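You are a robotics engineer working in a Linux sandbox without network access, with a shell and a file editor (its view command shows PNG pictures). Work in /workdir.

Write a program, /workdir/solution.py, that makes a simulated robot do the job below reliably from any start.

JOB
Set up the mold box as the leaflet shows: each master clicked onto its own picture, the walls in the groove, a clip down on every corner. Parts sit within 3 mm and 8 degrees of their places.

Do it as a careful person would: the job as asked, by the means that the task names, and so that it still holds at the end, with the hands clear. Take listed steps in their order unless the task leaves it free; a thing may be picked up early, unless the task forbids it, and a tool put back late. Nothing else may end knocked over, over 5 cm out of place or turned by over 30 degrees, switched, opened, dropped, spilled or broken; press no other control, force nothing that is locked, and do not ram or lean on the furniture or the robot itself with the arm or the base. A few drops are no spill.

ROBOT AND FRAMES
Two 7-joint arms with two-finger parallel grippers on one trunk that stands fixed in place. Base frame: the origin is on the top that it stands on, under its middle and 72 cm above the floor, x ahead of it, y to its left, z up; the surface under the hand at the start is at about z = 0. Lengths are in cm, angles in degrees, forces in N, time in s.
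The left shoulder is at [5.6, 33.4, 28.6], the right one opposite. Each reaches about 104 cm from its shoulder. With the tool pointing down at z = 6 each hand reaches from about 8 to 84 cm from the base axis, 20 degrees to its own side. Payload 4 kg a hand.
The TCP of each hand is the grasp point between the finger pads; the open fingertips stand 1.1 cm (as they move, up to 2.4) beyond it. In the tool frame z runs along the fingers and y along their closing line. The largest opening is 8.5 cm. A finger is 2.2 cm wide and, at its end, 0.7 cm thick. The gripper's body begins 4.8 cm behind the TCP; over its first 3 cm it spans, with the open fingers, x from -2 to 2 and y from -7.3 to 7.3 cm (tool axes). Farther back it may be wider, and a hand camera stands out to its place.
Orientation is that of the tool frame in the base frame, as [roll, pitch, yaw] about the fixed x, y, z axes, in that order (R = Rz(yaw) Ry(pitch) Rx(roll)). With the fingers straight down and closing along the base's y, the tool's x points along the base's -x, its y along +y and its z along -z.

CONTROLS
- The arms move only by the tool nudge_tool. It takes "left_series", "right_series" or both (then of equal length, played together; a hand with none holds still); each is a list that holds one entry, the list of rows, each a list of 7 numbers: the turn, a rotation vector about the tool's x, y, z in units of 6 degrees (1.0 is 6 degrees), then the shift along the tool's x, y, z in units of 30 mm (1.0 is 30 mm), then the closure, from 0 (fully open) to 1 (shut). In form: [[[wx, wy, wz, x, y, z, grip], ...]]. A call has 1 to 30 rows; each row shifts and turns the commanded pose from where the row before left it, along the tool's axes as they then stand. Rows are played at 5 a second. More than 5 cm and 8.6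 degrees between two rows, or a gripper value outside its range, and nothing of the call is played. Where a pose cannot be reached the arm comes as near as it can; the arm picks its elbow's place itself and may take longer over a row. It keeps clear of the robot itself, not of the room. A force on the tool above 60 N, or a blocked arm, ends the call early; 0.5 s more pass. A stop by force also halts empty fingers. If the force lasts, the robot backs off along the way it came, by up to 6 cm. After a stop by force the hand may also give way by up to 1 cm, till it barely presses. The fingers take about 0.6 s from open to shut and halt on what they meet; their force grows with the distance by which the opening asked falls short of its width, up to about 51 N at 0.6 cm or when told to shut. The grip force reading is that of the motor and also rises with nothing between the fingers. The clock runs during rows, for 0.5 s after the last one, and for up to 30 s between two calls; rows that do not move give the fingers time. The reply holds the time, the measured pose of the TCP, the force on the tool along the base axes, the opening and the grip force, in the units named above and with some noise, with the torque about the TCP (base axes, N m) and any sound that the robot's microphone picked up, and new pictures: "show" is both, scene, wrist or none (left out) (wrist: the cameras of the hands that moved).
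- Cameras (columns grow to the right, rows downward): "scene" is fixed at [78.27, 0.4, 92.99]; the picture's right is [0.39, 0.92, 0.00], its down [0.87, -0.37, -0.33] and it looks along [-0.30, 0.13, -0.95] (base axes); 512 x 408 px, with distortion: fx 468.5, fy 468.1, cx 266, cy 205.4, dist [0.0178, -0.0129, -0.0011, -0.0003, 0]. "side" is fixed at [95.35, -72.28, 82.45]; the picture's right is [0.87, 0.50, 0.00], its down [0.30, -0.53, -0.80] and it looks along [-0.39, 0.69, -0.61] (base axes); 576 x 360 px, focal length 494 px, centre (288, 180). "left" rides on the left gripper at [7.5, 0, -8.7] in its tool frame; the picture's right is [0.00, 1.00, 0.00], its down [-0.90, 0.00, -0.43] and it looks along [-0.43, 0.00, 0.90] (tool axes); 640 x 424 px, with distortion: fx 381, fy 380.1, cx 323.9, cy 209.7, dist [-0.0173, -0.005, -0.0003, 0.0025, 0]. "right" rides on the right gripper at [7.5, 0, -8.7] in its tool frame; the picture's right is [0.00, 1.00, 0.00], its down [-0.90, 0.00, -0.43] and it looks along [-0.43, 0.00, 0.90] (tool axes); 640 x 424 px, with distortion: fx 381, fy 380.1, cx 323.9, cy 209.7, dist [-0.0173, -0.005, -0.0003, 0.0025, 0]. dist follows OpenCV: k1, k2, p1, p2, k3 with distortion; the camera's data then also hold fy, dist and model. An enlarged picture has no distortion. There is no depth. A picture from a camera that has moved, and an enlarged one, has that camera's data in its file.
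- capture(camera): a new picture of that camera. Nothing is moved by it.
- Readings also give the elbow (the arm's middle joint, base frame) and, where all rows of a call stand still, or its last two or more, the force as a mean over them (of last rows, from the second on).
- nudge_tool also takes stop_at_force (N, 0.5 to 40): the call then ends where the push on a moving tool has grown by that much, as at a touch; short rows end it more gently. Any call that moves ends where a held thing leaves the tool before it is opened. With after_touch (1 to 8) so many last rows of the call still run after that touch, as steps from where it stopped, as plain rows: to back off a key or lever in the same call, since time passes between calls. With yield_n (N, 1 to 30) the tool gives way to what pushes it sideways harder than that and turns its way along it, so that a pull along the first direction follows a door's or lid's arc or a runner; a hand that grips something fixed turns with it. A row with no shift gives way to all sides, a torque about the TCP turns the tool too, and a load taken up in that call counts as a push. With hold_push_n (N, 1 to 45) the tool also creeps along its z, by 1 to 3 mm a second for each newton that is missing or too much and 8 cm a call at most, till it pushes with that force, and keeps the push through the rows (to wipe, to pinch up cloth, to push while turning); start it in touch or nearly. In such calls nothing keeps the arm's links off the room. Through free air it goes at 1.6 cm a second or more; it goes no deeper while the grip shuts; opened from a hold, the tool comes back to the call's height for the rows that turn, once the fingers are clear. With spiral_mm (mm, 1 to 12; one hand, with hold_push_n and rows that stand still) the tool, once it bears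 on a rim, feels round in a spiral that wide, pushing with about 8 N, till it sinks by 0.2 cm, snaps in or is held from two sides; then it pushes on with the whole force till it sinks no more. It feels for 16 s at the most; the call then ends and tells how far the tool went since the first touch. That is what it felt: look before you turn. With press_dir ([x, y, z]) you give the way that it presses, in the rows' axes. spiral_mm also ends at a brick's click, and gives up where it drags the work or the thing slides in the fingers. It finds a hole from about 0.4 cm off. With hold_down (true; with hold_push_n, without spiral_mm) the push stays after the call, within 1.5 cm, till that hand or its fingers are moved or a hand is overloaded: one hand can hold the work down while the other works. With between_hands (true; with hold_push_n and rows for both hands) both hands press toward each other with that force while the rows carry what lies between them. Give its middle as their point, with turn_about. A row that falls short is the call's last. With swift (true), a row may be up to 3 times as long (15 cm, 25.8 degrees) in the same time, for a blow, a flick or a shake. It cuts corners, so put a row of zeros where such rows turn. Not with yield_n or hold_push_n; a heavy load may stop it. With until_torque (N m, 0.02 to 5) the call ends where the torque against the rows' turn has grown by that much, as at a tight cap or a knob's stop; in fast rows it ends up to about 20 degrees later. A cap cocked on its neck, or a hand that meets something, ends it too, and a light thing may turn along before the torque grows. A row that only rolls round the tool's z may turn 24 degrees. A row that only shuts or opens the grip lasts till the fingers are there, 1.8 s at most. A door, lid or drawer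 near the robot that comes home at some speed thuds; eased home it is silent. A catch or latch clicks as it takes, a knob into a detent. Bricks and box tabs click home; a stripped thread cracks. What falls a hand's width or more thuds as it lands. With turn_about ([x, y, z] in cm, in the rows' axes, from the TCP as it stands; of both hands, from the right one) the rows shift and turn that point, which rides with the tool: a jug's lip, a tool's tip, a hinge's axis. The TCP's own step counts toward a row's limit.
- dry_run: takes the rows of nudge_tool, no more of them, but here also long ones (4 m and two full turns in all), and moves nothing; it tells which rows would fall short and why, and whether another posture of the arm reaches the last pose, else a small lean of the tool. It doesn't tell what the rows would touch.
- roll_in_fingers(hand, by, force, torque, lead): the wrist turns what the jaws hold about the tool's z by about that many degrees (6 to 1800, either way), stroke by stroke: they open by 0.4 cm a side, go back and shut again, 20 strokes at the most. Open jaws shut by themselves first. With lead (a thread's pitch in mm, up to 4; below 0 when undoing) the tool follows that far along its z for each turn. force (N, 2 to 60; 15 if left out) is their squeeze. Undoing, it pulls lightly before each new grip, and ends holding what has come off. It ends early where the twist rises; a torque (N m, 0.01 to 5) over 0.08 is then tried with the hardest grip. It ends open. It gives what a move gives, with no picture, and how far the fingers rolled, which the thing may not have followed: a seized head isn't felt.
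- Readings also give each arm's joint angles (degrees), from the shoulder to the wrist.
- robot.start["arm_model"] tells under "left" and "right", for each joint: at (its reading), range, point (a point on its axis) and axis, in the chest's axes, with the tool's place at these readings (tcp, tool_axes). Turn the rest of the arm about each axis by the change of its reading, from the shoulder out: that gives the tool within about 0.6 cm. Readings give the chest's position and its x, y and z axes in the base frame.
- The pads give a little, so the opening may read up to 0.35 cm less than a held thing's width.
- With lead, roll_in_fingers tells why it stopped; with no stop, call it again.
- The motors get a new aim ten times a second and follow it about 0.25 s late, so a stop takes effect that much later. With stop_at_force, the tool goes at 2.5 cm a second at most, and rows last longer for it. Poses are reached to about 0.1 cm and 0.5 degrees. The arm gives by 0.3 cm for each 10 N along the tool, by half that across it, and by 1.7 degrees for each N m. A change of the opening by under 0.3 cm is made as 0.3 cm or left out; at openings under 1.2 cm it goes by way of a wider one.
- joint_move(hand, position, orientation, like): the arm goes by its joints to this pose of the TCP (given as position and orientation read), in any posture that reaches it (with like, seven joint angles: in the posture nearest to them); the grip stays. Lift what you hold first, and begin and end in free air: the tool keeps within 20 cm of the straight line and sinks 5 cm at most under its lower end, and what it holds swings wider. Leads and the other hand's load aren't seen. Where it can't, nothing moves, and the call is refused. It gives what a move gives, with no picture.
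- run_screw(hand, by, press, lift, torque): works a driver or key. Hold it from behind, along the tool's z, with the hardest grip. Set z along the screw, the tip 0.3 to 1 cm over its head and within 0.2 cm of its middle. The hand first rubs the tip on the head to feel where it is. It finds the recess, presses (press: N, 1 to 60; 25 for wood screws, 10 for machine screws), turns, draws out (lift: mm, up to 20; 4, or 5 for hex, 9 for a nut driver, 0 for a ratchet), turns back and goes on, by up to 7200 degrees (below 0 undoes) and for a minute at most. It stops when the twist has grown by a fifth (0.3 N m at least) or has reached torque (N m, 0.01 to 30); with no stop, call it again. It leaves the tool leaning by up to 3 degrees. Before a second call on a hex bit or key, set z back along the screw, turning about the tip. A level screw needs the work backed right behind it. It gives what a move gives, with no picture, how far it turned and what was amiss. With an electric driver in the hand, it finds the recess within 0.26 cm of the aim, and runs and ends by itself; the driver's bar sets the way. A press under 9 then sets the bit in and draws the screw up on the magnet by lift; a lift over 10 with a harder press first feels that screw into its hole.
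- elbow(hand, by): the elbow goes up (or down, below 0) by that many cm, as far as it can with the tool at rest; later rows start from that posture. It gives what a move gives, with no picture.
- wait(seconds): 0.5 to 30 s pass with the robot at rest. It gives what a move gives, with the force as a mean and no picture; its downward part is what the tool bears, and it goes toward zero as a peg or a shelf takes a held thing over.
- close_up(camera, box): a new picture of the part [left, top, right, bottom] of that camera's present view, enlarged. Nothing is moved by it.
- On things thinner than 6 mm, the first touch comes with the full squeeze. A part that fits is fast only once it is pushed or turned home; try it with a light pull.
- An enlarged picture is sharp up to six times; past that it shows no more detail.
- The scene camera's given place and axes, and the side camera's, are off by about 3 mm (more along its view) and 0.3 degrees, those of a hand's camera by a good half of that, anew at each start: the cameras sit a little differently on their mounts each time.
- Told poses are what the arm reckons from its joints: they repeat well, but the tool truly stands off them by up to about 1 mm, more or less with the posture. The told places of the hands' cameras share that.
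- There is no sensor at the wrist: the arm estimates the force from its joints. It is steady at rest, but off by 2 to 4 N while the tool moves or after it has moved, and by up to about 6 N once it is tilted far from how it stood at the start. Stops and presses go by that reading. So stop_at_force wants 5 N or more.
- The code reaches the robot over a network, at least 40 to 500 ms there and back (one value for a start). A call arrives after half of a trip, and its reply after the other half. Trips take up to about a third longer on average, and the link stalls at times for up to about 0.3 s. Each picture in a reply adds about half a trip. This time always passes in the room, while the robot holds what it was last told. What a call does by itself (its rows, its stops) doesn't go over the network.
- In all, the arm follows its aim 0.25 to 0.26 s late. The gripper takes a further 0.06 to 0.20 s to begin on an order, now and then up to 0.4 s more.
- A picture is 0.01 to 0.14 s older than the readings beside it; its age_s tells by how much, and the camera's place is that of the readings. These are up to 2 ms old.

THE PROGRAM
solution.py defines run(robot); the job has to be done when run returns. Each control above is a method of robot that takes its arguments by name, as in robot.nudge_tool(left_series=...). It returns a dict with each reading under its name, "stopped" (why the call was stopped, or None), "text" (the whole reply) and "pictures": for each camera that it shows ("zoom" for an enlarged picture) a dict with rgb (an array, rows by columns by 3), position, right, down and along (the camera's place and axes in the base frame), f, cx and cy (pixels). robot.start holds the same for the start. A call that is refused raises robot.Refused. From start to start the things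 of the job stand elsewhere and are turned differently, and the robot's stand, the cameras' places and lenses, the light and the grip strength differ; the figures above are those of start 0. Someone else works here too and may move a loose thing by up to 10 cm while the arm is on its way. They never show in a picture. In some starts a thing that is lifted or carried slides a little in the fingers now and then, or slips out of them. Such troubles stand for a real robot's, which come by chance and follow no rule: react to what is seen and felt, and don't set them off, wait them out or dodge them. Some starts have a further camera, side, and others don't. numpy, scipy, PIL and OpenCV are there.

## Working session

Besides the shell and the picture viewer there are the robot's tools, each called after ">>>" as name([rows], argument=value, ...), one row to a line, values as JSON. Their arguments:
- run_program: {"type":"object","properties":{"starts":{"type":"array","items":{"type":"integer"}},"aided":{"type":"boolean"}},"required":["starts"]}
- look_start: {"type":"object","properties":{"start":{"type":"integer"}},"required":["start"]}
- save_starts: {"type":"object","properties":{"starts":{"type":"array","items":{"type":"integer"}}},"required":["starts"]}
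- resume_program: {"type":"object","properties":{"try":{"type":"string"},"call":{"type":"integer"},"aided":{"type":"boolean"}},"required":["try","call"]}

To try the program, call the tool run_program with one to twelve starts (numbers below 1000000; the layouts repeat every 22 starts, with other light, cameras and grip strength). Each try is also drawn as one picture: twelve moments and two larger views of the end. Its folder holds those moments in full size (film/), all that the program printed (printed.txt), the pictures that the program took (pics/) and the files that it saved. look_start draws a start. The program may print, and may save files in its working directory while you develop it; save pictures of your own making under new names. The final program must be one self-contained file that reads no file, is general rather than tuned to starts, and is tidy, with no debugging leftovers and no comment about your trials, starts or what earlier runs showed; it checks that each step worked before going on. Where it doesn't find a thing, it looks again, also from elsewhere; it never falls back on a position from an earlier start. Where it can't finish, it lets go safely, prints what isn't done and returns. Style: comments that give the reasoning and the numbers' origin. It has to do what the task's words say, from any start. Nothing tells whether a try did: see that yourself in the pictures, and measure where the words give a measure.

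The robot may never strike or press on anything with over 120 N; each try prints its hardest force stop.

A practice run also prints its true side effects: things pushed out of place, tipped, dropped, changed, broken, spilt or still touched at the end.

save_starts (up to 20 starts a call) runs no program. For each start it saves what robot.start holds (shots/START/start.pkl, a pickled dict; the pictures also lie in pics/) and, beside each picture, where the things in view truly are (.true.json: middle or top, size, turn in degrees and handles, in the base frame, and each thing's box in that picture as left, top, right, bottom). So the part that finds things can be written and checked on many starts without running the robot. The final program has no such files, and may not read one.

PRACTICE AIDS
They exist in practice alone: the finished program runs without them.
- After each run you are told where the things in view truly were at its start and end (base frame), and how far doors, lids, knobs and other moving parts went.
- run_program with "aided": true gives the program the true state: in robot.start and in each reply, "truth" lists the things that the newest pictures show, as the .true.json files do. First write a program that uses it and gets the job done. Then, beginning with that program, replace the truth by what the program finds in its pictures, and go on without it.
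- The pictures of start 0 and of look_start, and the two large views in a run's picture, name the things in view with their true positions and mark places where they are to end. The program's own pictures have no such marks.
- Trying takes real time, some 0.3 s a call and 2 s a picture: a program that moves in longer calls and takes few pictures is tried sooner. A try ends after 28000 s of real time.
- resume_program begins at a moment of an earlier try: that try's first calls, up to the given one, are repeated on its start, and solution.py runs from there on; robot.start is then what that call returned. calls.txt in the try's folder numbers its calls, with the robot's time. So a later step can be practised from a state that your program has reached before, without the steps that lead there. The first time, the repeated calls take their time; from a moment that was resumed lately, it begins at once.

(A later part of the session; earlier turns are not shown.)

View /workdir/view/a.png

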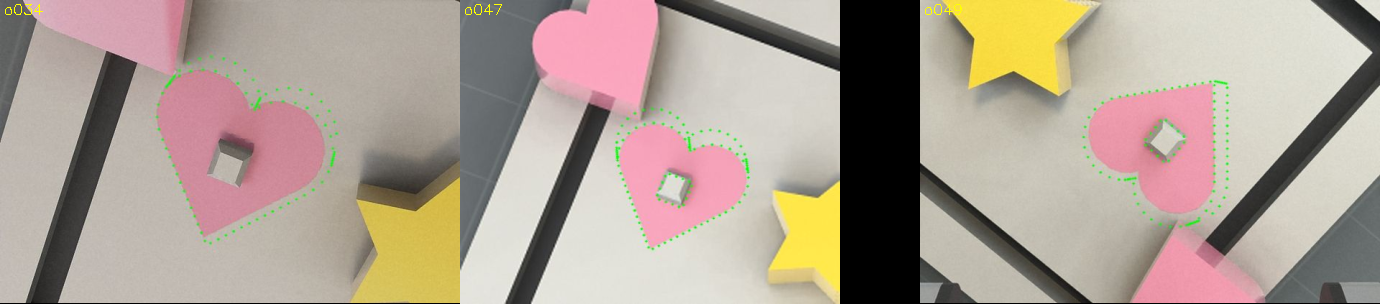

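```bash
cd /workdir && cat src/30_vision.py
```

```text
# --------------------------------------------------------------------------------- vision

class View:
    """A picture without distortion, and the pose of its camera (right, down, along)."""

    def __init__(self, picture, correction=Pose(), blockers=()):
        rgb = np.ascontiguousarray(picture["rgb"], np.uint8)
        self.f = picture["f"]
        self.centre = np.array([picture["cx"], picture["cy"]]) - 0.5  # pixels count from a corner
        if "dist" in picture:
            K = np.array([[self.f, 0, self.centre[0]], [0, self.f, self.centre[1]], [0, 0, 1]])
            lens = K.copy()
            lens[1, 1] = picture.get("fy", self.f)
            rgb = cv2.undistort(rgb, lens, np.array(picture["dist"], float), None, K)
        self.rgb = rgb
        self.smooth = cv2.GaussianBlur(rgb.astype(np.float32), (0, 0), 0.9)
        self.size = np.array(rgb.shape[1::-1])
        u, _, vt = np.linalg.svd(np.array([picture["right"], picture["down"], picture["along"]]).T)
        self.told = Pose(picture["position"], u @ vt)
        self.camera = self.told @ correction
        self.blockers = list(blockers)

    def project(self, points):
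        local = (points - self.camera.p) @ self.camera.R
        return self.f * local[..., :2] / np.maximum(local[..., 2:], 1e-3) + self.centre

    def ray(self, pixel):
        return unit(self.camera.R @ np.append((pixel - self.centre) / self.f, 1))

    def on_level(self, pixel, z):
        ray = self.ray(pixel)
        return self.camera.p + ray * (z - self.camera.p[2]) / ray[2]

    def shows(self, points):
        pixels = self.project(points)
        seen = ((pixels > 3) & (pixels < self.size - 4)).all(1)
        for box in self.blockers:
            seen &= ~box.hides(points, self.camera.p)
        return seen

    def falls_on(self, boxes, points):
        """For each point, whether its line of sight meets one of the boxes, before or behind it."""
        eye = self.camera.p
        return np.any([np.zeros(len(points), bool)] + [box.hides(2 * points - eye, eye) for box in boxes], 0)

    def outline(self, points):
        """The pixels within the outline of the points."""
        mask = np.zeros(self.rgb.shape[:2], np.uint8)
        cv2.fillConvexPoly(mask, cv2.convexHull(np.clip(self.project(points), -1e4, 1e4).round().astype(np.int32)), 1)
        return mask > 0

    def cover(self, image, points):
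        """The image's mean over the outline of the points, and the area of that in square cm."""
        values = image[self.outline(points)]
        return (values.sum() / max(len(values), 1),
                len(values) * (np.linalg.norm(points.mean(0) - self.camera.p) / self.f) ** 2)

    def sample(self, pixels, image=None):
        pixels = np.asarray(pixels, np.float32)
        return cv2.remap(self.smooth if image is None else image, pixels[..., 0], pixels[..., 1],
                         cv2.INTER_LINEAR, borderMode=cv2.BORDER_REPLICATE)


EDGE_STEP = 3.0  # grey levels a pixel at which a step counts as half an edge; grain gives 1


def edge_offsets(shape, pose, view, reach):
    """Looks across each visible model edge, by about reach cm, for an edge in the picture.

    Returns the points, the direction in space in which each was measured, how far off the
    picture's edge lies (cm), how clear it is (0 to 1) and the length that the point stands for.
    """
    index = np.flatnonzero(shape.visible(pose.inverse()(view.camera.p)))
    index = index[view.shows(pose(shape.points[index]))]
    points = pose(shape.points[index])
    if len(points) == 0:
        return points, points, *np.zeros((3, 0))
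    pixels = view.project(points)
    along = view.project(points + 0.01 * shape.tangents[index] @ pose.R.T) - pixels
    scale = view.f / np.maximum((points - view.camera.p) @ view.camera.R[:, 2], 1.0)
    lengths = shape.lengths[index] * np.minimum(np.linalg.norm(along, axis=1) / (0.01 * scale), 1)
    along = unit(along)
    across = along[:, ::-1] * (1, -1)
    spread = np.maximum(reach * scale, 1.2)[:, None]
    steps = np.arange(-int(2.2 * spread.max()) - 3, int(2.2 * spread.max()) + 4)
    lines = pixels[:, None] + steps[:, None] * across[:, None]
    profile = sum(view.sample(lines + side * along[:, None]) for side in (-2, 0, 2)) / 3
    slope = np.linalg.norm(profile[:, 2:] - profile[:, :-2], axis=2) / 2
    before, here, after = slope[:, :-2], slope[:, 1:-1], slope[:, 2:]
    peak = (here >= before) & (here > after)
    offsets = steps[2:-2] + 0.5 * (before - after) / np.minimum(before - 2 * here + after, -1e-6)
    clear = peak * here ** 2 / (here ** 2 + EDGE_STEP ** 2) * np.exp(-0.5 * (offsets / spread) ** 2)
    chosen = np.arange(len(points)), clear.argmax(1)
    normals = across @ view.camera.R[:, :2].T
    rays = points - view.camera.p
    normals -= np.outer((normals * rays).sum(1) / (rays @ view.camera.R[:, 2]), view.camera.R[:, 2])
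    return points, normals, np.where(peak[chosen], offsets[chosen], 0) / scale, clear[chosen], lengths


class Fit:
    """A pose and how well the pictures bear it out.

    quality is the share of the model's visible edges that were found. merit ranks rival
    poses: it is the length of edge found less the length of edge missed.
    """

    def __init__(self, shape, pose, views, tolerance=0.04):
        found = [edge_offsets(shape, pose, view, tolerance)[3:] for view in views]
        clear, lengths = (np.concatenate(v) for v in zip(*found))
        self.pose = pose
        self.length = lengths.sum()
        self.quality = clear @ lengths / max(self.length, 1e-6)
        self.merit = (self.quality - 0.45) * self.length


def best(fits):
    return max(fits, key=lambda fit: fit.merit, default=None)


def solve(J, offsets, weights, reach, damping, pull=0.0):
    """The step that best explains the offsets; those that stay large count less."""
    step = np.zeros(J.shape[1])
    for _ in range(4):
        trust = weights / (1 + ((offsets - J @ step) / (0.4 * reach)) ** 2)
        step = np.linalg.solve(J.T @ (J * trust[:, None]) + np.diag(damping), J.T @ (trust * offsets) + pull)
    return step


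def nudged(pose, step):
    return Pose(pose.p + step[3:], turn(np.degrees(step[:3])) @ pose.R)


def motions(turns, shifts):
    """Rows (turn in radians, shift; base axes) for turning about and shifting along these axes."""
    return np.array([[*axis, 0, 0, 0] for axis in turns] + [[0, 0, 0, *axis] for axis in shifts])


def refine(shape, pose, views, reaches, freedom=np.eye(6)):
    """Draws the model's edges onto the pictures' edges, searching less far in each round."""
    for reach in reaches:
        points, normals, offsets, clear, lengths = (
            np.concatenate(v) for v in zip(*[edge_offsets(shape, pose, view, reach) for view in views]))
        if len(points) < 8:
            break
        J = np.c_[np.cross(points - pose.p, normals), normals] @ freedom.T
        damping = np.full(len(freedom), 0.02 * reach)  # holds still what the edges don't determine
        pose = nudged(pose, solve(J, offsets, lengths * clear, reach, damping) @ freedom)
    return pose


def plate_in(view, guess):
    """The plate's pose for a camera whose own pose may be several millimetres off in any way."""
    ray = unit(guess.p - view.camera.p)
    guesses = [slid(PLATE, [guess.shifted(deeper * ray) @ flat(0, 0, 0, yaw) for yaw in (-1.5, 0, 1.5)],
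                    view, square(1.8, 0.1)) for deeper in np.arange(-0.9, 1, 0.3)]
    return best([Fit(PLATE, refine(PLATE, guess, [view], COARSE + FINE), [view]) for guess in guesses]).pose


def calibrate(views, guess):
    """How a hand's camera sits on its mount, and where the plate is, from views all round it."""
    marks = border(GROOVE_X, GROOVE_Y, spacing=3)
    pixels = [view.project(plate_in(view, guess)(marks)) for view in views]
    play = np.repeat([np.radians(0.2), 0.2], 3)  # of the mount

    def misfit(x):
        errors = [x[3:] / play]
        for view, seen in zip(views, pixels):
            view.camera = view.told @ nudged(Pose(), x[3:])
            errors.append((view.project(nudged(guess, x[:3] @ SLIDING)(marks)) - seen).ravel() / 0.6)  # pixels
        return np.concatenate(errors)

    x = least_squares(misfit, np.zeros(9), x_scale=np.r_[0.01, 1, 1, play]).x
    misfit(x)
    return nudged(Pose(), x[3:]), nudged(guess, x[:3] @ SLIDING)


SLIDING = motions([Z], [X, Y])  # of what lies on a level surface
COARSE, FINE = (0.2, 0.14, 0.1, 0.07), (0.07, 0.05, 0.035, 0.025, 0.025)
BINS = 8  # edge directions that the searches tell apart


def edge_maps(image, blur):
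    """For each of BINS directions, how near each pixel is to an edge that runs that way."""
    gx, gy = (cv2.Sobel(image, cv2.CV_32F, *order, scale=1 / 8) for order in ((1, 0), (0, 1)))
    xx, yy, xy = (gx * gx).sum(2), (gy * gy).sum(2), (gx * gy).sum(2)
    strength, direction = xx + yy, 0.5 * np.arctan2(2 * xy, xx - yy) + np.pi / 2
    strength = strength / (strength + (2 * EDGE_STEP) ** 2)
    return np.array([cv2.GaussianBlur(strength * np.cos(direction - np.pi * k / BINS) ** 12, (0, 0), blur)
                     for k in range(BINS)], np.float32)


def direction_bins(along):
    return np.round(np.arctan2(along[..., 1], along[..., 0]) * BINS / np.pi).astype(int) % BINS


def slid(shape, poses, view, shifts):
    """Of all the poses under all the shifts, the one whose edges lie best on the picture's.

    Unlike refine, this isn't caught by a neighbouring edge that runs the same way.
    """
    maps = edge_maps(view.smooth, max(0.05 * view.f / np.linalg.norm(poses[0].p - view.camera.p), 1.2))
    found = []
    for pose in poses:
        index = np.flatnonzero(shape.visible(pose.inverse()(view.camera.p)))
        index = index[view.shows(pose(shape.points[index]))]
        points = pose(shape.points[index])
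        along = view.project(points + 0.01 * shape.tangents[index] @ pose.R.T) - view.project(points)
        pixels = np.clip(np.round(view.project(points + shifts[:, None])).astype(int), 0, view.size - 1)
        scores = maps[direction_bins(along), pixels[..., 1], pixels[..., 0]] @ (
            shape.lengths[index] * np.linalg.norm(along, axis=1))
        found.append((scores.max(), pose.shifted(shifts[scores.argmax()])))
    return max(found, key=lambda pair: pair[0])[1]


def sphere(count):
    """Directions spread evenly over the sphere."""
    z = 1 - (2 * np.arange(count) + 1) / count
    a = np.pi * (3 - 5 ** 0.5) * np.arange(count)
    return np.c_[np.sqrt(1 - z * z) * np.cos(a), np.sqrt(1 - z * z) * np.sin(a), z]


def search(shape, view, near, slack, count, attitudes=None):
    """The likeliest poses of a part within slack cm of near, in one of the attitudes or in any.

    The picture is re-projected to look straight at the part. Its edges as seen from each
    direction (12 degrees apart) are then tried at every roll and shift.
    """
    scale, roll = (12, 10) if shape.radius < 3 else (5, 5)  # pixels a centimetre; degrees
    distance = np.linalg.norm(near - view.camera.p)
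    axes = turn(swing(view.camera.R[:, 2], near - view.camera.p)) @ view.camera.R
    shifts = int(slack * scale)
    half = int(1.2 * shape.radius * scale) + shifts + 2
    grid = (np.mgrid[-half:half + 1, -half:half + 1][::-1].transpose(1, 2, 0) / scale) @ axes[:, :2].T + near
    blurred = cv2.GaussianBlur(view.smooth, (0, 0), 0.35 * view.f / distance / scale)
    maps = edge_maps(view.sample(view.project(grid), blurred), 0.8)
    maps = (maps - 0.12) * view.shows(grid.reshape(-1, 3)).reshape(grid.shape[:2])
    windows = np.lib.stride_tricks.sliding_window_view(maps, (2 * shifts + 1,) * 2, axis=(1, 2))
    if attitudes is None:
        rolls = turn(np.outer(np.arange(0, 360, roll), Z))
        facings = [rolls @ turn(swing(eye, -Z)) for eye in sphere(290)
                   if heading(eye) % 360 <= 360 / len(shape.symmetry)]
    else:
        facings = [(axes.T @ R)[None] for R in attitudes]
    guesses = []
    for facing in facings:
        seen = np.flatnonzero(shape.visible(-distance * facing[0, 2]))
        points = shape.points[seen] @ facing.swapaxes(1, 2)
        along = shape.tangents[seen] @ facing.swapaxes(1, 2)
        weights = (shape.lengths[seen] * np.linalg.norm(along[0, :, :2], axis=1)).astype(np.float32)
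        cells = np.round(scale * points[..., :2] / (1 + points[..., 2:] / distance)).astype(int) + half - shifts
        cells = np.clip(cells, 0, windows.shape[1] - 1)
        scores = np.einsum("rnij,n->rij", windows[direction_bins(along), cells[..., 1], cells[..., 0]], weights)
        scores = scores.reshape(len(facing), -1)
        guesses += zip(scores.max(1), scores.argmax(1), facing)
    guesses.sort(key=lambda guess: -guess[0])
    poses = [Pose(near + axes[:, :2] @ (np.array(divmod(shift, 2 * shifts + 1)[::-1]) - shifts) / scale, axes @ R)
             for _, shift, R in guesses[:40 * count]]
    return distinct(shape, poses, count)


def scan(view, image, inside, outside, places, yaws):
    """Of the level poses on a grid, the one in which the image is evenly high at the inside
    points and evenly low at the outside ones."""
    found = []
    for yaw in yaws:
        values = []
        for points in (inside, outside):
            points = places[:, None] + points @ turn(yaw * Z).T
            hidden = ~view.shows(points.reshape(-1, 3)).reshape(points.shape[:2])
            values.append(np.ma.array(view.sample(view.project(points), image), mask=hidden))
        high, low = values
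        scores = (high.mean(1) - low.mean(1) - (high.std(1) + low.std(1)) / 2) * high.count(1) ** 0.3
        found.append((scores.filled(-1e9).max(), yaw, scores.filled(-1e9).argmax()))
    _, yaw, index = max(found)
    return flat(*places[index], yaw)


def lattice(xs, ys, z):
    return np.array([(x, y, z) for x in xs for y in ys])


def square(half, step):
    return lattice(*[np.arange(-half, half + step / 2, step)] * 2, 0)


def border(a, b, z=0.0, spacing=2.0):
    """Points along a level rectangle."""
    return Shape(drawn(rectangle(a, b), z), spacing=spacing).points


def alike(shape, a, b, distance=0.4, angle=20):
    return np.linalg.norm(a.p - b.p) < distance and turned(shape.nearest_twin(a, b), b) < angle


def distinct(shape, poses, count):
    kept = []
    for pose in poses:
        if len(kept) < count and not any(alike(shape, pose, other) for other in kept):
            kept.append(pose)
    return kept
```

```bash
cd /workdir && sed -n 1,330p src/80_job.py
```

```text
# -------------------------------------------------------------------------------- the job

STIFFNESS = 19.0  # N for each cm that the tool is held back from its aim
PRESS = 50  # push fits take up to 45 N, and the force is read only to a few N
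FIRM = 12  # a push that the reading's errors can't feign
ROOM = 0.3  # kept between the hand and other things, where there is a choice
BUILDING_SITE = Box.between((-GROOVE_X - 0.6, -GROOVE_Y - 0.6, 0), (GROOVE_X + 0.6, GROOVE_Y + 0.6, 5))
MOST_GOES = 20  # for one seat; a part that has fallen among others takes up to five to bring back
MOST_BUMPS = 3  # by then something is in the way that the pictures don't show
# How far off its seat a part may show. A wall can lean by 4 degrees in the groove, 3 mm at its top.
IN_PLACE = {kind: 0.5 if kind in WALLS else 0.3 for kind in KIT}
# A clip that is only set on can rock by 15 degrees; pressing squares it.
NEARLY_IN_PLACE = {**IN_PLACE, "clip": 0.6}
# A picture that shows next to nothing of a thing leaves a fit without data, which is a setback too.
SETBACKS = (Setback, ValueError, cv2.error)


def upright(pose):
    return pose.tilt() < 8


def lean(tool):
    return angle_between(tool.R[:, 2], -Z)


def rising(tool):
    """The way out from a grip: upward, but along the pads."""
    return unit(Z - tool.R[:, 1] * tool.R[2, 1])


def takeovers(kind, boxes):
    """The grips from a part's top that keep clear of the hand that holds it, cheapest first."""
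    grips = [grip for grip in GRIPS[kind] if grip.pose.R[2, 2] < -0.99 and gap(grip.boxes(grip.pose), boxes) > 0.08]
    return sorted(grips, key=lambda grip: grip.cost)


class Job(Robot):
    # Planning

    def cost(self, hand, grip, tool, part, room):
        """What it costs to have the tool at this pose; infinite if it doesn't fit there."""
        strain = hand.strain(tool)
        if strain == np.inf or self.bench.clearance(grip.boxes(tool) + [hand.upper_arm(tool)], part) < room:
            return np.inf
        return strain + (lean(tool) / 45) ** 2

    def blindness(self, hand, tool, part):
        """The share of the part that walls hide from the hand's camera."""
        points, eye = part.pose(part.shape.points[::9]), (tool @ hand.camera.mount).p
        return np.any([np.zeros(len(points), bool)] + [other.box.hides(points, eye) for other in self.bench.parts
                                                       if other.kind in WALLS and other is not part], 0).mean()

    def picks(self, part, suits, room):
        """The ways to take the part where it lies, as (cost, hand, grip), cheapest first."""
        ways = []
        for grip in GRIPS[part.kind]:
            up = part.pose.R[2] @ grip.pose.R
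            if up[2] < -0.45 and abs(up[1]) < 0.45:  # leaning up to about 60 degrees, and 27 across the pads
                tool = part.pose @ grip.pose
                ways += [(grip.cost + hand.strain(tool) + 0.3 * hand.parked + 2 * abs(up[1]) + (lean(tool) / 45) ** 2,
                          hand, grip) for hand in self.hands if grip.cost < 2 or not upright(part.pose)]
        for cost, hand, grip in sorted(ways, key=lambda way: way[0]):
            if cost < np.inf and suits(grip) and self.cost(hand, grip, part.pose @ grip.pose, part, room) < np.inf:
                cost += 2 * self.blindness(hand, part.pose @ grip.pose, part)
                cost += 1.5 * max(self.mishaps[hand, grip] - 1, 0)  # one may be chance; after more, try another way
                yield cost, hand, grip

    def release_pose(self, part, seat):
        return (self.bench.plate @ seat).shifted(CLIP_LEFT_TO_PRESS * (part.kind == "clip") * Z)

    def seatings(self, hand, grip, part, seat, held):
        """The turns of the seat that a hand holding the part so can serve, as (cost, seat)."""
        twins = [seat] if part.kind == "star" and part.keyed else [seat @ Pose(R=S) for S in part.shape.symmetry]
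        ways = [(self.cost(hand, grip, self.release_pose(part, twin) @ held.inverse(), part, -0.15), twin)
                for twin in twins]
        return sorted((way for way in ways if way[0] < np.inf), key=lambda way: way[0])

    def free_places(self, part):
        """Roomy places on the board, those near the plate first."""
        places = self.bench.board(lattice(np.arange(-24, 25, 3), np.arange(-11, 12, 2), 0))
        obstacles = self.bench.obstacles(part)
        scores = [min(gap([Box(Pose(p), (0, 0, 0))], obstacles), 5.5) - 0.03 * np.linalg.norm(p - self.bench.plate.p)
                  - 0.03 * np.linalg.norm(p - part.pose.p) for p in places]
        chosen = []
        for p in places[np.argsort(scores)[::-1]]:
            if len(chosen) < 3 and all(np.linalg.norm(p - other) > 8 for other in chosen):
                chosen.append(p)
        return chosen

    def restings(self, hand, grip, part, places, held, room):
        """Where a hand holding the part so can stand it upright, as (cost, the part's pose)."""
        if part.kind in WALLS:
            poses = [holder.pose @ HOLDER.pose.inverse() @ flat(0, 0, 0, yaw) for holder in self.bench.holders
                     if all(gap([holder], [other.box]) > 0 for other in self.bench.parts if other is not part)
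                     for yaw in (0, 180)]
        else:
            tipped = stood(part.shape, held.inverse())
            poses = [Pose(p, self.bench.plate.R @ turn(yaw * Z)) @ tipped for p in places for yaw in range(0, 360, 30)]
        ways = [(self.cost(hand, grip, pose.shifted(TOUCH_DOWN * Z) @ held.inverse(), part, room)
                 + turned(pose, self.bench.plate) / 200, pose) for pose in poses if lean(pose @ held.inverse()) < 70]
        return sorted((way for way in ways if way[0] < np.inf), key=lambda way: way[0])

    def plan(self, parts, seat=None):
        """Which of these parts to take, with which hand and grip, and whether it can go straight
        to the seat. If not it is first stood upright somewhere else, by one hand or by both.
        Only in a holder can a wall be measured as exactly as the groove needs."""
        ready = [part for part in parts
                 if seat and upright(part.pose) and (part.kind not in WALLS or self.bench.in_holder(part))]
        for room in (ROOM, 0.05):
            ways = [(cost + more, part, hand, grip, self.release_pose(part, twin)) for part in ready
                    for cost, hand, grip in self.picks(part, lambda grip: grip.neat, room)
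                    for more, twin in self.seatings(hand, grip, part, seat, grip.pose.inverse())[:1]]
            if way := self.first_in_reach(ways):
                return *way, "seat"
            ways = [(cost + more, part, hand, grip, pose) for part in parts for places in [self.free_places(part)]
                    for cost, hand, grip in itertools.islice(
                        self.picks(part, lambda grip: grip.can_stand(part.shape), room), 16)
                    for more, pose in self.restings(hand, grip, part, places, grip.pose.inverse(), room)[:1]]
            if way := self.first_in_reach(ways):
                return *way, "rest"
            ways = [(cost, part, hand, grip, part.pose) for part in parts if part.pose.tilt() > 60
                    for cost, hand, grip in itertools.islice(
                        self.picks(part, lambda grip: takeovers(part.kind, grip.boxes(grip.pose)), room), 6)]
            if way := self.first_in_reach(ways):
                return *way, "pass"
        return None

    def first_in_reach(self, ways):
        for _, part, hand, grip, goal in sorted(ways, key=lambda way: way[0])[:10]:
            start, end = part.pose @ grip.pose, goal @ grip.pose
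            self.park(self.other(hand))
            if hand.can_pass(start.raised(14), start, start.raised(14), end.raised(14), end):
                dbg('plan', part.kind, hand.side, round(_, 2), 'grip', D(grip.pose), round(grip.width, 2), 'twists', round(hand.twist(start)), round(hand.twist(end)), 'leans', round(lean(start)), round(lean(end)))  #dbg
                return part, hand, grip
            dbg('out of reach', hand.side, round(hand.twist(start)), round(hand.twist(end)))  #dbg
        return None

    # Taking hold

    def vantage(self, hand, part, tool):
        """A pose above the grip from which the hand's camera sees the whole part."""
        if part.kind in WALLS and upright(part.pose):  # its ends show only from the side
            poses = [tool.shifted(tool.R @ (-1, side, -11.5)) for side in (-8, 8)]
        else:
            poses = [tool.shifted(-6.5 * tool.R[:, 2]).raised(tool.p[2] + 6.5)]
        poses = [pose for pose in poses
                 if self.bench.clearance(hand.boxes(pose), part) > 1 and hand.strain(pose) < np.inf]
        return min(poses, key=hand.strain, default=tool.shifted(6.5 * Z))

    def look_closely(self, hand, part):
        view = self.sight_part(hand.camera, part)
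        if not view:
            self.forget(part)
            raise Setback(f"the {part.kind} isn't where it was")
        return view

    def pick(self, part, hand, grip):
        """Takes hold of the part. Returns False if a close look shows that the plan doesn't fit it."""
        shape, planned, tool = part.shape, part.pose, part.pose @ grip.pose
        roomy = self.bench.clearance(moved(fingers(grip.width, grip.width + 4 * SPARE), tool), part) > ROOM
        opening = grip.width + (4 if roomy else 2) * SPARE + 0.1
        hand.jaws(opening)
        self.travel(hand, self.vantage(hand, part, tool))
        far = self.look_closely(hand, part)
        if part.shape is not shape or not alike(shape, part.pose, planned, 0.8, 12):
            return False
        level, wall = abs(part.pose.R[2]).max() > 0.999, part.kind in WALLS
        shape, standing = EXACT[part.kind], wall and upright(part.pose)
        if standing:
            part.pose = refine(shape, slid(shape, [part.pose], far, square(0.4, 0.04)), [far], FINE, SLIDING)
            dbg('outline', round(Fit(shape, part.pose, [far]).quality, 2), D(part.pose), view=far, items=[(shape, part.pose)])  #dbg
        tool = part.pose @ grip.pose
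        above = (3.0 if standing else 2.0) * rising(tool)
        hand.move(tool.shifted(above).raised(hand.pose.p[2]), tool.shifted(above))
        near = self.picture_of(hand.camera, part.pose(shape.corners), 0.8, part)
        if wall and level:
            pose = refine(shape, part.pose, [near] if standing else [far, near], COARSE[1:] + FINE, SLIDING)
        else:  # two views give the height as this arm reckons it, which may be 1 mm off the true one
            freedom = motions([Z] if level else [X, Y, Z], [X, Y, Z])
            pose = refine(shape, part.pose, [far, near], COARSE[2:] + FINE, freedom)
        dbg('near', round(Fit(shape, pose, [near]).quality, 2), D(pose), D(part.pose.inverse() @ pose), view=near, items=[(shape, pose)])  #dbg
        if Fit(shape, pose, [near]).quality < CONVINCING[part.kind] - 0.15:
            raise Setback(f"the {part.kind} has moved")
        part.pose, tool = pose, pose @ grip.pose
        self.bench.note_holder(part)
        self.bench.walls_handled |= wall
        if wall and level and not standing:  # its edges are so low that the tips may as well brush the ground
            tool = tool.shifted(-0.08 * Z)
        hand.settle(tool.shifted(above), 0.12)
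        if hand.feel(tool, 10, 0.5):
            raise Setback(f"the fingers met something beside the {part.kind}")
        hand.settle(tool, 0.06)
        hand.jaws(0)
        dbg('gripped', hand.opening, round(grip.width, 2), hand.reading('grip_force'), hand.reading('wrist_force'))  #dbg
        if not -0.4 < hand.opening - grip.width < 0.2 and (grip.neat or hand.opening < 0.3):
            hand.jaws(opening)
            raise Setback(f"the fingers missed the {part.kind}")
        self.note_load(hand, part, grip)
        hand.move(hand.pose.shifted(above), step=1.0)
        return True

    def note_load(self, hand, part, grip):
        """Finds how the part sits in the hand after the pads have pushed it straight."""
        held = hand.pose.inverse() @ part.pose
        squared = turn(swing(held.R @ grip.pose.R[:, 1], Y)) @ held.R
        hand.load = Load(part, Pose(held.p - Y * (held.p + squared @ grip.pose.p)[1], squared), hand.opening, grip)
        if part.kind not in WALLS:
            self.check_load(hand, SLIDING)

    def check_load(self, hand, freedom=None):
        """Looks how the load sits in the fingers, and takes that into account.

        The camera tells depth poorly, so the load is allowed only the given freedom, or none
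        along the fingers, unless a free fit is clearly better. A wall is seen edge-on, which
        shows only how it sits across the pads.
        """
        load, shape = hand.load, EXACT[hand.load.part.kind]
        view = self.picture_of(hand.camera, (hand.pose @ load.held)(shape.corners), 1.0, load.part)
        pose, (x, y, z) = hand.pose @ load.held, hand.pose.R.T

        def fitted(guess, freedom):
            return Fit(shape, refine(shape, guess, [view], COARSE[2:] + FINE, freedom), [view])

        if load.part.kind in WALLS:
            fit = fitted(pose, motions([z], [y]))
        else:
            freedom = motions([z], [x, y]) if freedom is None else freedom
            shifts = square(0.8, 0.05)[:, :2] @ freedom[1:, 3:]
            fit = best([fitted(guess, freedom) for guess in (pose, slid(shape, [pose], view, shifts))])
            guesses = [fit.pose]
            if fit.quality < 0.8:
                guesses += [slid(shape, [Pose(pose.p + deeper * z, turn(angle * y) @ pose.R)], view, shifts)
                            for deeper in (0, 0.4) for angle in range(-30, 31, 10)]
            free = best([fitted(guess, np.eye(6)) for guess in guesses])
            dbg('load0', round(fit.quality, 2), round(free.quality, 2))  #dbg
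            fit = free if free.quality > fit.quality + 0.06 else fit
        dbg('load', round(fit.quality, 2), D(Pose((hand.pose.inverse() @ fit.pose).p - load.held.p, (hand.pose.inverse() @ fit.pose).R @ load.held.R.T)), hand.opening, truth(load.part.kind, pose), D(fit.pose), view=view, items=[(shape, fit.pose)])  #dbg
        if fit.quality < CONVINCING[load.part.kind] - 0.2:
            raise Setback(f"the {load.part.kind} has turned in the fingers")
        load.held = hand.pose.inverse() @ fit.pose

    def way_out(self, part):
        """The level step that gives a lying part most room, without taking it deeper into anything."""
        frame = flat(*part.pose.p[:2], 0, heading(part.pose.R[:, 0]))
        corners = frame.inverse()(part.pose(part.shape.corners))
        outline, low = Box.between(corners.min(0), corners.max(0)).moved(frame), corners[:, 2].min()
        obstacles = [box for box in self.bench.obstacles(part) + [BOARD.box.moved(self.bench.board)]
                     if box.pose.p[2] + box.half[2] > low + 0.4]
        ways = []
        for angle, length in itertools.product(range(0, 360, 15), (3, 6, 9)):
            step = length * turn(angle * Z) @ X
            gaps = np.array([[gap([outline.moved(Pose(t * step))], [box]) for box in obstacles]
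                             for t in np.linspace(0, 1, 6)])
            if (gaps > np.minimum(gaps[0], 0.4) - 0.1).all():
                uneven = np.ptp(self.bench.ground(frame(corners) + step))
                ways.append((min(gaps[-1].min(), 3.5) - 0.1 * length - 3 * uneven, angle, step))
        return max(ways)[2] if ways else None

    def drag(self, part):
        """Slides a part that can't be gripped where it lies, with the shut fingertips on top of it."""
        step = self.way_out(part)
        if step is None or part.kind in WALLS and upright(part.pose) or self.bench.hover(part.shape, part.pose) > 1.5:
            return False
        top = np.array([*part.pose.p[:2], part.pose(part.shape.corners)[:, 2].max() + fingertip(0)])
        ways = [(hand.strain(tool) + hand.strain(tool.shifted(step)), hand, tool)
                for hand in self.hands for twist in range(40, 281, 20) for tool in [hand.facing(top, twist)]
                if self.bench.clearance(moved(fingers(0, 0) + HAND_BODY, tool), part) > 0
                and self.bench.clearance(moved(fingers(0, 0) + HAND_BODY, tool.shifted(step)), part) > 0]
        cost, hand, tool = min(ways, key=lambda way: way[0], default=(np.inf, None, None))
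        if cost == np.inf:
            return False
        hand.jaws(0)
        self.travel(hand, tool.shifted(1.5 * Z))
        hand.feel(Pose(part.pose.p + (fingertip(0) - 0.3) * Z, tool.R))
        hand.play(rows_through(hand.path([hand.pose.shifted(step)], 0.5), hand.closure), hold_push_n=8)
        dbg('dragged', part.kind, np.round(step, 1), D(tool.inverse() @ hand.pose), said(hand), truth(part.kind, part.pose))  #dbg
        hand.move(hand.pose.shifted(3 * Z), step=1.5)
        part.pose = part.pose.shifted(step)
        return True

    # Letting go

    def ease(self, hand):
        """Takes the push off the tool, which would otherwise spring down when it lets go."""
        for _ in range(4):
            push = hand.reading("wrist_force")[2]
            if push < 6:
                break
            hand.move(hand.pose.shifted((push - 3) / STIFFNESS * Z))

    def let_go(self, hand):
        if hand.load:
            self.ease(hand)
            hand.load.part.pose, hand.load = hand.pose @ hand.load.held, None
        hand.jaws(hand.opening + 2 * SPARE + 0.1)
        hand.move(hand.pose.shifted(3.5 * rising(hand.pose)), step=1.5)

    def rest(self, hand):
        """Stands the load upright on a free part of the board, or a wall in a holder."""
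        load, part = hand.load, hand.load.part
        ways = self.restings(hand, load.grip, part, self.free_places(part), load.held, -0.5)
        roomy = self.restings(hand, load.grip, part, self.free_places(part), load.held, ROOM)
        if not ways:
            raise Setback(f"there is no place to put the {part.kind} down")
        pose = (roomy or ways)[0][1]
        self.travel(hand, (pose @ load.held.inverse()).shifted(3 * Z))
        self.check_load(hand)
        tool = pose @ load.held.inverse()
        hand.settle(tool.shifted(2.8 * Z), 0.06 if part.kind in WALLS else 0.15)
        hand.feel(tool.shifted(-0.5 * Z), 6)
        if part.kind in WALLS and hand.pose.p[2] > tool.p[2] + 1.2:  # on the holder's rim
            hand.stay(5, hold_push_n=8, spiral_mm=3)
            dbg('spiral', D(tool.inverse() @ hand.pose), said(hand))  #dbg
        dbg('rested', part.kind, D(tool.inverse() @ hand.pose), truth(part.kind, pose))  #dbg
        self.let_go(hand)
        part.pose = pose.levelled().shifted(-self.bench.hover(part.shape, pose.levelled()) * Z)

    # Both hands

    def meet(self, giver, offers):
        """Holds the load out so that the other hand can be in one of the offered poses (given in
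        the part's frame), and brings that hand to 6 cm short of it. Returns that offer's index."""
        taker, load, ways = self.other(giver), giver.load, []
        middle = np.array([max(self.bench.board.p[0] + 3, 50), np.clip(self.bench.board.p[1], -8, 8), 0])
        for height, slant, yaw in itertools.product((16, 19, 24), (90, 45, 0), range(0, 360, 15)):
            R = tool_axes(yaw, -taker.outward * slant * X)
            for index, offer in enumerate(offers):
                pose = Pose(middle + height * Z, R @ offer.R.T)
```

```bash
cd /workdir && sed -n 330,650p src/80_job.py
```

```text
                pose = Pose(middle + height * Z, R @ offer.R.T)
                ours, theirs = pose @ load.held.inverse(), pose @ offer
                if ours.R[2, 2] < 0.2 and ours.R[1, 2] * giver.outward < 0.1:
                    ways.append((giver.strain(ours) + taker.strain(theirs) + height / 4, index, ours,
                                 theirs.shifted(-6 * theirs.R[:, 2])))
        obstacles = [OVER_ALL, LEAFLET.moved(self.bench.leaflet)]
        ways = (way for way in sorted(ways, key=lambda way: way[0])
                if way[0] < np.inf and gap(giver.boxes(way[2]) + taker.boxes(way[3]), obstacles) > 1)
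        for _, index, ours, theirs in itertools.islice(ways, 40):
            if giver.can_pass(*self.route(giver, ours)) and taker.can_pass(theirs, alone=True):
                dbg('meet', round(_, 2), np.round(ours.p), round(giver.twist(ours)), round(taker.twist(theirs)), 'leans', round(lean(ours)), round(lean(theirs)))  #dbg
                self.travel(giver, ours)
                self.check_load(giver)
                self.travel(taker, theirs.shifted(-6 * theirs.R[:, 2]), alone=False)
                taker.move(theirs)
                return index
        raise Setback("the hands find no way to meet")

    def sight_offer(self, giver):
        """The other hand's picture of the load, and the load's pose as that hand reckons it."""
        shape, pose, freedom = EXACT[giver.load.part.kind], giver.pose @ giver.load.held, np.eye(6)
        view = self.other(giver).camera.zoom(pose(shape.corners), 1.0)
        view.blockers += moved(fingers(giver.opening + 0.1, giver.opening + 0.1), giver.pose)
        axes = view.camera.R
        if giver.load.part.kind in WALLS:  # the pads on its edges have squared the rest
            axes, freedom = pose.R, motions([pose.R[:, 2]], pose.R.T[:2])
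        near = slid(shape, [pose], view, square(0.8, 0.05) @ axes.T)
        fit = Fit(shape, refine(shape, near, [view], COARSE + FINE, freedom), [view])
        dbg('offer', round(fit.quality, 2), D(pose.inverse() @ fit.pose), view=view, items=[(shape, fit.pose)])  #dbg
        if fit.quality < 0.45:
            raise Setback(f"the {giver.load.part.kind} doesn't show to the other hand")
        return view, fit.pose

    def read_socket(self, hand):
        """The star looks the same in five turns, but its square socket fits the peg in only one."""
        self.other(hand).jaws(FULL_OPENING)
        self.meet(hand, [Pose((0, 0, -1), turn(yaw * Z)) for yaw in range(0, 360, 30)])
        view, pose = self.sight_offer(hand)
        turns = [Pose(R=S) for S in hand.load.part.shape.symmetry]
        sockets = [refine(SOCKET, pose @ twin, [view], FINE, motions([], [X, Y, Z])) for twin in turns]
        qualities = [Fit(SOCKET, socket, [view], 0.02).quality for socket in sockets]
        dbg('socket', np.round(qualities, 2), view=view, items=[(SOCKET, pose @ turns[np.argmax(qualities)])])  #dbg
        hand.load.held = hand.load.held @ turns[np.argmax(qualities)]
        hand.load.part.keyed = True
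        self.withdraw(self.other(hand))

    def withdraw(self, hand):
        hand.move(hand.pose.shifted(-6 * hand.pose.R[:, 2]), step=2)
        self.park(hand)

    def hand_over(self, giver):
        """Passes a part that lay upside down or flat to the other hand, which takes it from its top."""
        taker, load, part = self.other(giver), giver.load, giver.load.part
        grips = takeovers(part.kind, load.grip.boxes(load.grip.pose))[:6]
        taker.jaws(max(grip.width for grip in grips) + 2.0)
        grip = grips[self.meet(giver, [grip.pose for grip in grips])]
        for _ in range(2):
            tool = self.sight_offer(giver)[1] @ grip.pose
            taker.settle(tool.shifted(-2.0 * tool.R[:, 2]), 0.06)
        if taker.feel(tool):
            raise Setback("the hands touched each other")
        taker.settle(tool, 0.06)
        taker.jaws(0)
        dbg('taken', taker.opening, grip.width, D(grip.pose), taker.reading('wrist_force'))  #dbg
        if taker.opening < 0.3:
            raise Setback(f"the other hand missed the {part.kind}")
        giver.load, taker.load = None, Load(part, grip.pose.inverse(), taker.opening, grip)
        giver.jaws(load.width + 2 * SPARE)
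        self.withdraw(giver)
        return taker

    # Putting in place

    def watch_plate(self, hand):
        load = hand.load and hand.load.part.shape.box.moved(hand.pose @ hand.load.held)
        pose = self.sight_plate(hand.camera, self.bench.plate, load)
        if not pose:
            raise Setback("the plate isn't where it was")
        self.bench.put_plate(pose)

    def insert(self, hand, seat):
        """Lowers the load into its seat until it rests there, or until the fingers are in the way."""
        load, part = hand.load, hand.load.part
        # How high above its seat the part first meets what it has to slide into.
        entry = {"long wall": GROOVE_DEPTH, "short wall": 2 * WALL_HALF, "clip": CLIP_SLOT}.get(part.kind, PEG_HEIGHT)
        home, wall = CLIP_LEFT_TO_PRESS * (part.kind == "clip"), part.kind in WALLS
        # A master rests 1 mm above its click, and 5 mm above it on top of its peg. A wall with one
        # end on the groove's rim is 3 to 4 mm too high in its middle.
        margin = 0.2 if wall else max(home + 0.15, 0.28)
        start = entry + (0.9 if wall else 0.3)

        def tool(height, along=0.0):
            return self.bench.plate @ seat @ Pose((along, 0, height)) @ load.held.inverse()

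        def height():
            return (hand.pose @ load.held).p[2] - (self.bench.plate @ seat).p[2]

        def sound():
            """A wall may slide down in the fingers unseen. A touch beside the groove tells how far."""
            aside = 0.85 * self.bench.plate.R @ unit(seat.p * (1, 1, 0))
            hand.move(tool(entry + 2.0).shifted(aside))
            hand.feel(tool(GROOVE_DEPTH - 0.4).shifted(aside), step=0.2)
            dbg('sounded', round(height() - GROOVE_DEPTH, 2), said(hand))  #dbg
            if height() - GROOVE_DEPTH > 2.0:  # it would have left the fingers by then
                raise Setback("something stands in the wall's way")
            load.held = hand.pose.inverse() @ (hand.pose @ load.held).shifted((GROOVE_DEPTH - height()) * Z)
            hand.move(tool(entry + 2.0).shifted(aside), tool(entry + 2.0), step=1.5)

        hand.snapped = False
        self.travel(hand, tool(entry + 2.0))
        # A wall's place along the pads is the least sure; its chamfers catch the groove from 0.17 cm off.
        for again, along in enumerate((0, 0, 0.25, -0.25) if wall else (0, 0)):
            if wall and again:
                sound()
            self.watch_plate(hand)
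            self.check_load(hand)
            hand.settle(tool(entry + 1.5, along), 0.15)
            if not hand.feel(tool(start, along)):
                hand.settle(tool(start, along))
                hand.feel(tool(home - 0.2, along), step=0.2)
            dbg('lowered', part.kind, round(height(), 2), hand.reading('wrist_force'), hand.reading('torque'), D(tool(height()).inverse() @ hand.pose), said(hand))  #dbg
            if margin < height() < 1.2 and (part.kind in PEG_X or wall and again):  # on the peg, or the groove's rim
                hand.stay(5, hold_push_n=12, spiral_mm=3)
                dbg('spiral', round(height(), 2), hand.reading('wrist_force'), D(tool(height()).inverse() @ hand.pose), said(hand))  #dbg
            # A wall that has turned the tool is in the groove with one end only.
            if height() <= margin and not (wall and turned(hand.pose, tool(0)) > 1.5):
                return
            hand.move(tool(entry + 2.0, along), step=1.5)
        part.keyed = part.kind != "star"
        raise Setback(f"the {part.kind} doesn't go in")

    def press(self, hand, part):
        """Pushes the part with the shut fingertips, harder and harder until it is home.

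        Under a push the arm gives upward and outward, about its shoulder. Each step aims as
        much inward, and gives way to any push from the side, so the loose plate isn't dragged.
        """
        top = part.pose(part.shape.box.half * Z) + fingertip(0) * Z

        def push():
            return hand.reading("wrist_force")[2]

        def height():
            return hand.pose.p[2] - top[2]

        def most():  # a wall stands loosely and is only felt, as is whatever stands far too high
            return FIRM if part.kind in WALLS or height() > 0.9 else PRESS

        def home():  # masters click; the rest only has to be down, to within the height's accuracy
            return hand.snapped or part.kind not in PEG_X and push() >= FIRM and -0.35 < height() < 0.15

        hand.snapped = False
        hand.jaws(0)
        tool = Pose(top, tool_axes(yaw_and_lean(hand.pose.R)[0]))
        hand.settle(tool.shifted(1.5 * Z).raised(hand.pose.p[2]), 0.15)
        hand.feel(tool.shifted(-0.2 * Z))
        hand.stay(3)
        idle, arm = hand.reading("wrist_force") * (1, 1, 0), top - hand.shoulder
        inward = (arm * (1, 1, 0)) * arm[2] / (arm[:2] @ arm[:2]) - Z
        dbg('touch', np.round(hand.pose.p - top, 2), hand.reading('wrist_force'))  #dbg
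        steps = []
        while not home() and push() < most() and len(steps) < 12 and height() > -0.35:
            steps.append(min(9, most() + 3 - push()) / STIFFNESS * inward
                         + (hand.reading("wrist_force") * (1, 1, 0) - idle) / (2 * STIFFNESS))
            hand.move(hand.pose.shifted(steps[-1]))
        dbg('press', part.kind.replace(' ', '_'), len(steps), np.round(hand.pose.p - top, 2), hand.reading('wrist_force'), hand.snapped)  #dbg
        part.home = home()
        hand.move(hand.pose.shifted(-sum(steps)), hand.pose.shifted(3 * Z - sum(steps)), step=1.0)
        if not part.home:
            part.seat = None
            raise Setback(f"the {part.kind} wasn't pressed home")
        dbg('SEATED', part.kind, truth(part.kind, part.pose))  #dbg

    def place(self, hand, seat):
        part, held = hand.load.part, hand.load.held
        try:
            self.insert(hand, seat)
            self.ease(hand)
            hand.load = None
        finally:  # also a part that slips out over its seat is first looked for there
            if not hand.load and np.linalg.norm(((hand.pose @ held).p - (self.bench.plate @ seat).p)[:2]) < 1.5:
                part.seat, part.home = seat, hand.snapped
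        self.let_go(hand)
        self.watch_plate(hand)
        if not hand.snapped and self.offset(hand.camera, part) > NEARLY_IN_PLACE[part.kind]:
            raise Setback(f"the {part.kind} doesn't show in its place")
        if not part.home:
            self.press(hand, part)
        else: dbg('SEATED', part.kind, truth(part.kind, part.pose))  #dbg

    def fill(self, kind, seat):
        """One go at getting a part of this kind nearer to this seat."""
        for part in self.bench.seated():
            if not part.home:
                hand = self.overlook(part.pose.p, 11, 150)
                self.watch_plate(hand)
                return self.press(hand, part)
        loose = self.bench.loose
        strays = [part for part in loose if gap([part.box], [BUILDING_SITE.moved(self.bench.plate)]) < 0]
        parts = [part for part in strays or loose if part.kind == kind]
        neighbours = [other for other in loose if other.kind not in WALLS and other not in parts
                      and any(gap([part.box], [other.box]) < 3 for part in parts)]
        plan = self.plan(parts, seat) or self.plan(strays + neighbours)
        if not plan:
            for part in parts + strays:
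                if not part.seen_close:
                    self.look_closely(self.overlook(part.pose.p, 13, 150), part)
                    return
                if self.drag(part):
                    raise Setback(f"the {part.kind} had to be slid into the open")
            for part in parts:
                self.forget(part)
            raise Setback(f"no {kind} can be taken")
        try:
            self.carry_out(*plan, seat)
        except Setback:
            self.mishaps[plan[1:3]] += 1
            raise

    def carry_out(self, part, hand, grip, purpose, seat):
        if not self.pick(part, hand, grip):
            return
        if purpose == "pass":
            hand = self.hand_over(hand)
        if purpose == "seat":
            if not part.keyed:
                self.read_socket(hand)
            for _, twin in self.seatings(hand, grip, part, seat, hand.load.held)[:1]:
                return self.place(hand, twin)
        self.rest(hand)

    # Setbacks and checks

    def set_down(self, hand):
        """Puts down whatever the hand holds, however it holds it."""
        part = hand.load.part
        hand.load.width = hand.opening
        hand.move(hand.pose.shifted(3 * rising(hand.pose)), step=1.0)
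        try:
            return self.rest(hand)
        except Setback:
            if not hand.load:
                raise
        hand.load.width = hand.opening
        tool = hand.pose if lean(hand.pose) < 40 else hand.facing(hand.pose.p, 160)
        tool = Pose(self.free_places(part)[0], tool.R)
        self.travel(hand, tool.shifted(11 * Z))
        hand.feel(tool, 6)
        self.let_go(hand)
        part.keyed = part.kind != "star"

    def free_hands(self):
        """Empties and parks both hands, the empty one first since it may be in the other's way."""
        for hand in sorted(self.hands, key=lambda hand: bool(hand.load)):
            if hand.load:
                self.set_down(hand)
                self.park(hand)
            elif not hand.parked:
                self.withdraw(hand)

    def inspect(self):
        """Checks that what hasn't clicked in is still in its seat. Returns whether it all is."""
        doubted = {part: np.inf for part in self.bench.seated() if not (part.home and part.kind in PEG_X)}
        for twist in (60, 150, 240):
            if doubted:
                hand = self.overlook(self.bench.plate.p, 18, twist)
                self.watch_plate(hand)
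                offsets = {part: min(offset, self.offset(hand.camera, part)) for part, offset in doubted.items()}
                doubted = {part: offset for part, offset in offsets.items() if offset > IN_PLACE[part.kind]}
        for part, offset in doubted.items():
            part.home = False
            if offset > NEARLY_IN_PLACE[part.kind]:
                part.seat = None
        return not doubted

    def open_seats(self):
        return [(kind, seat) for kind, seat in SEATS
                if not any(part.home and np.allclose(part.seat.p, seat.p) for part in self.bench.seated())]

    def work(self):
        """Fills the seats in the leaflet's order, with a fresh look round after each setback."""
        goes = collections.Counter()
        surveyed = False
        while goes[len(self.open_seats())] < MOST_GOES and sum(hand.bumps for hand in self.hands) < MOST_BUMPS:
            goes[len(self.open_seats())] += 1
            try:
                if not surveyed:
                    if self.bench.leaflet:
                        self.free_hands()
                    if self.oriented:
                        self.find_plate()
                        self.inspect()
                    else:
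                        self.get_bearings()
                    self.survey()
                    surveyed = True
                if self.open_seats():
                    self.fill(*self.open_seats()[0])
                elif self.inspect():
                    return self.free_hands()
                else:
                    raise Setback("a part has left its place")
            except (*SETBACKS, self.robot.Refused) as setback:
                print("Setback:", setback)
                dbg('SETBACK', setback, [(h.opening, said(h)) for h in self.hands])  #dbg
                surveyed = False
                if too_many(): break  #dbg
        self.give_up()

    def give_up(self):
        for _ in range(3):
            with contextlib.suppress(*SETBACKS, self.robot.Refused):
                self.free_hands()
        print("Not done:", ", ".join(kind for kind, _ in self.open_seats()) or "the last check")


def run(robot):
    robot = wrap(robot)  #dbg
    Job(robot).work()
```

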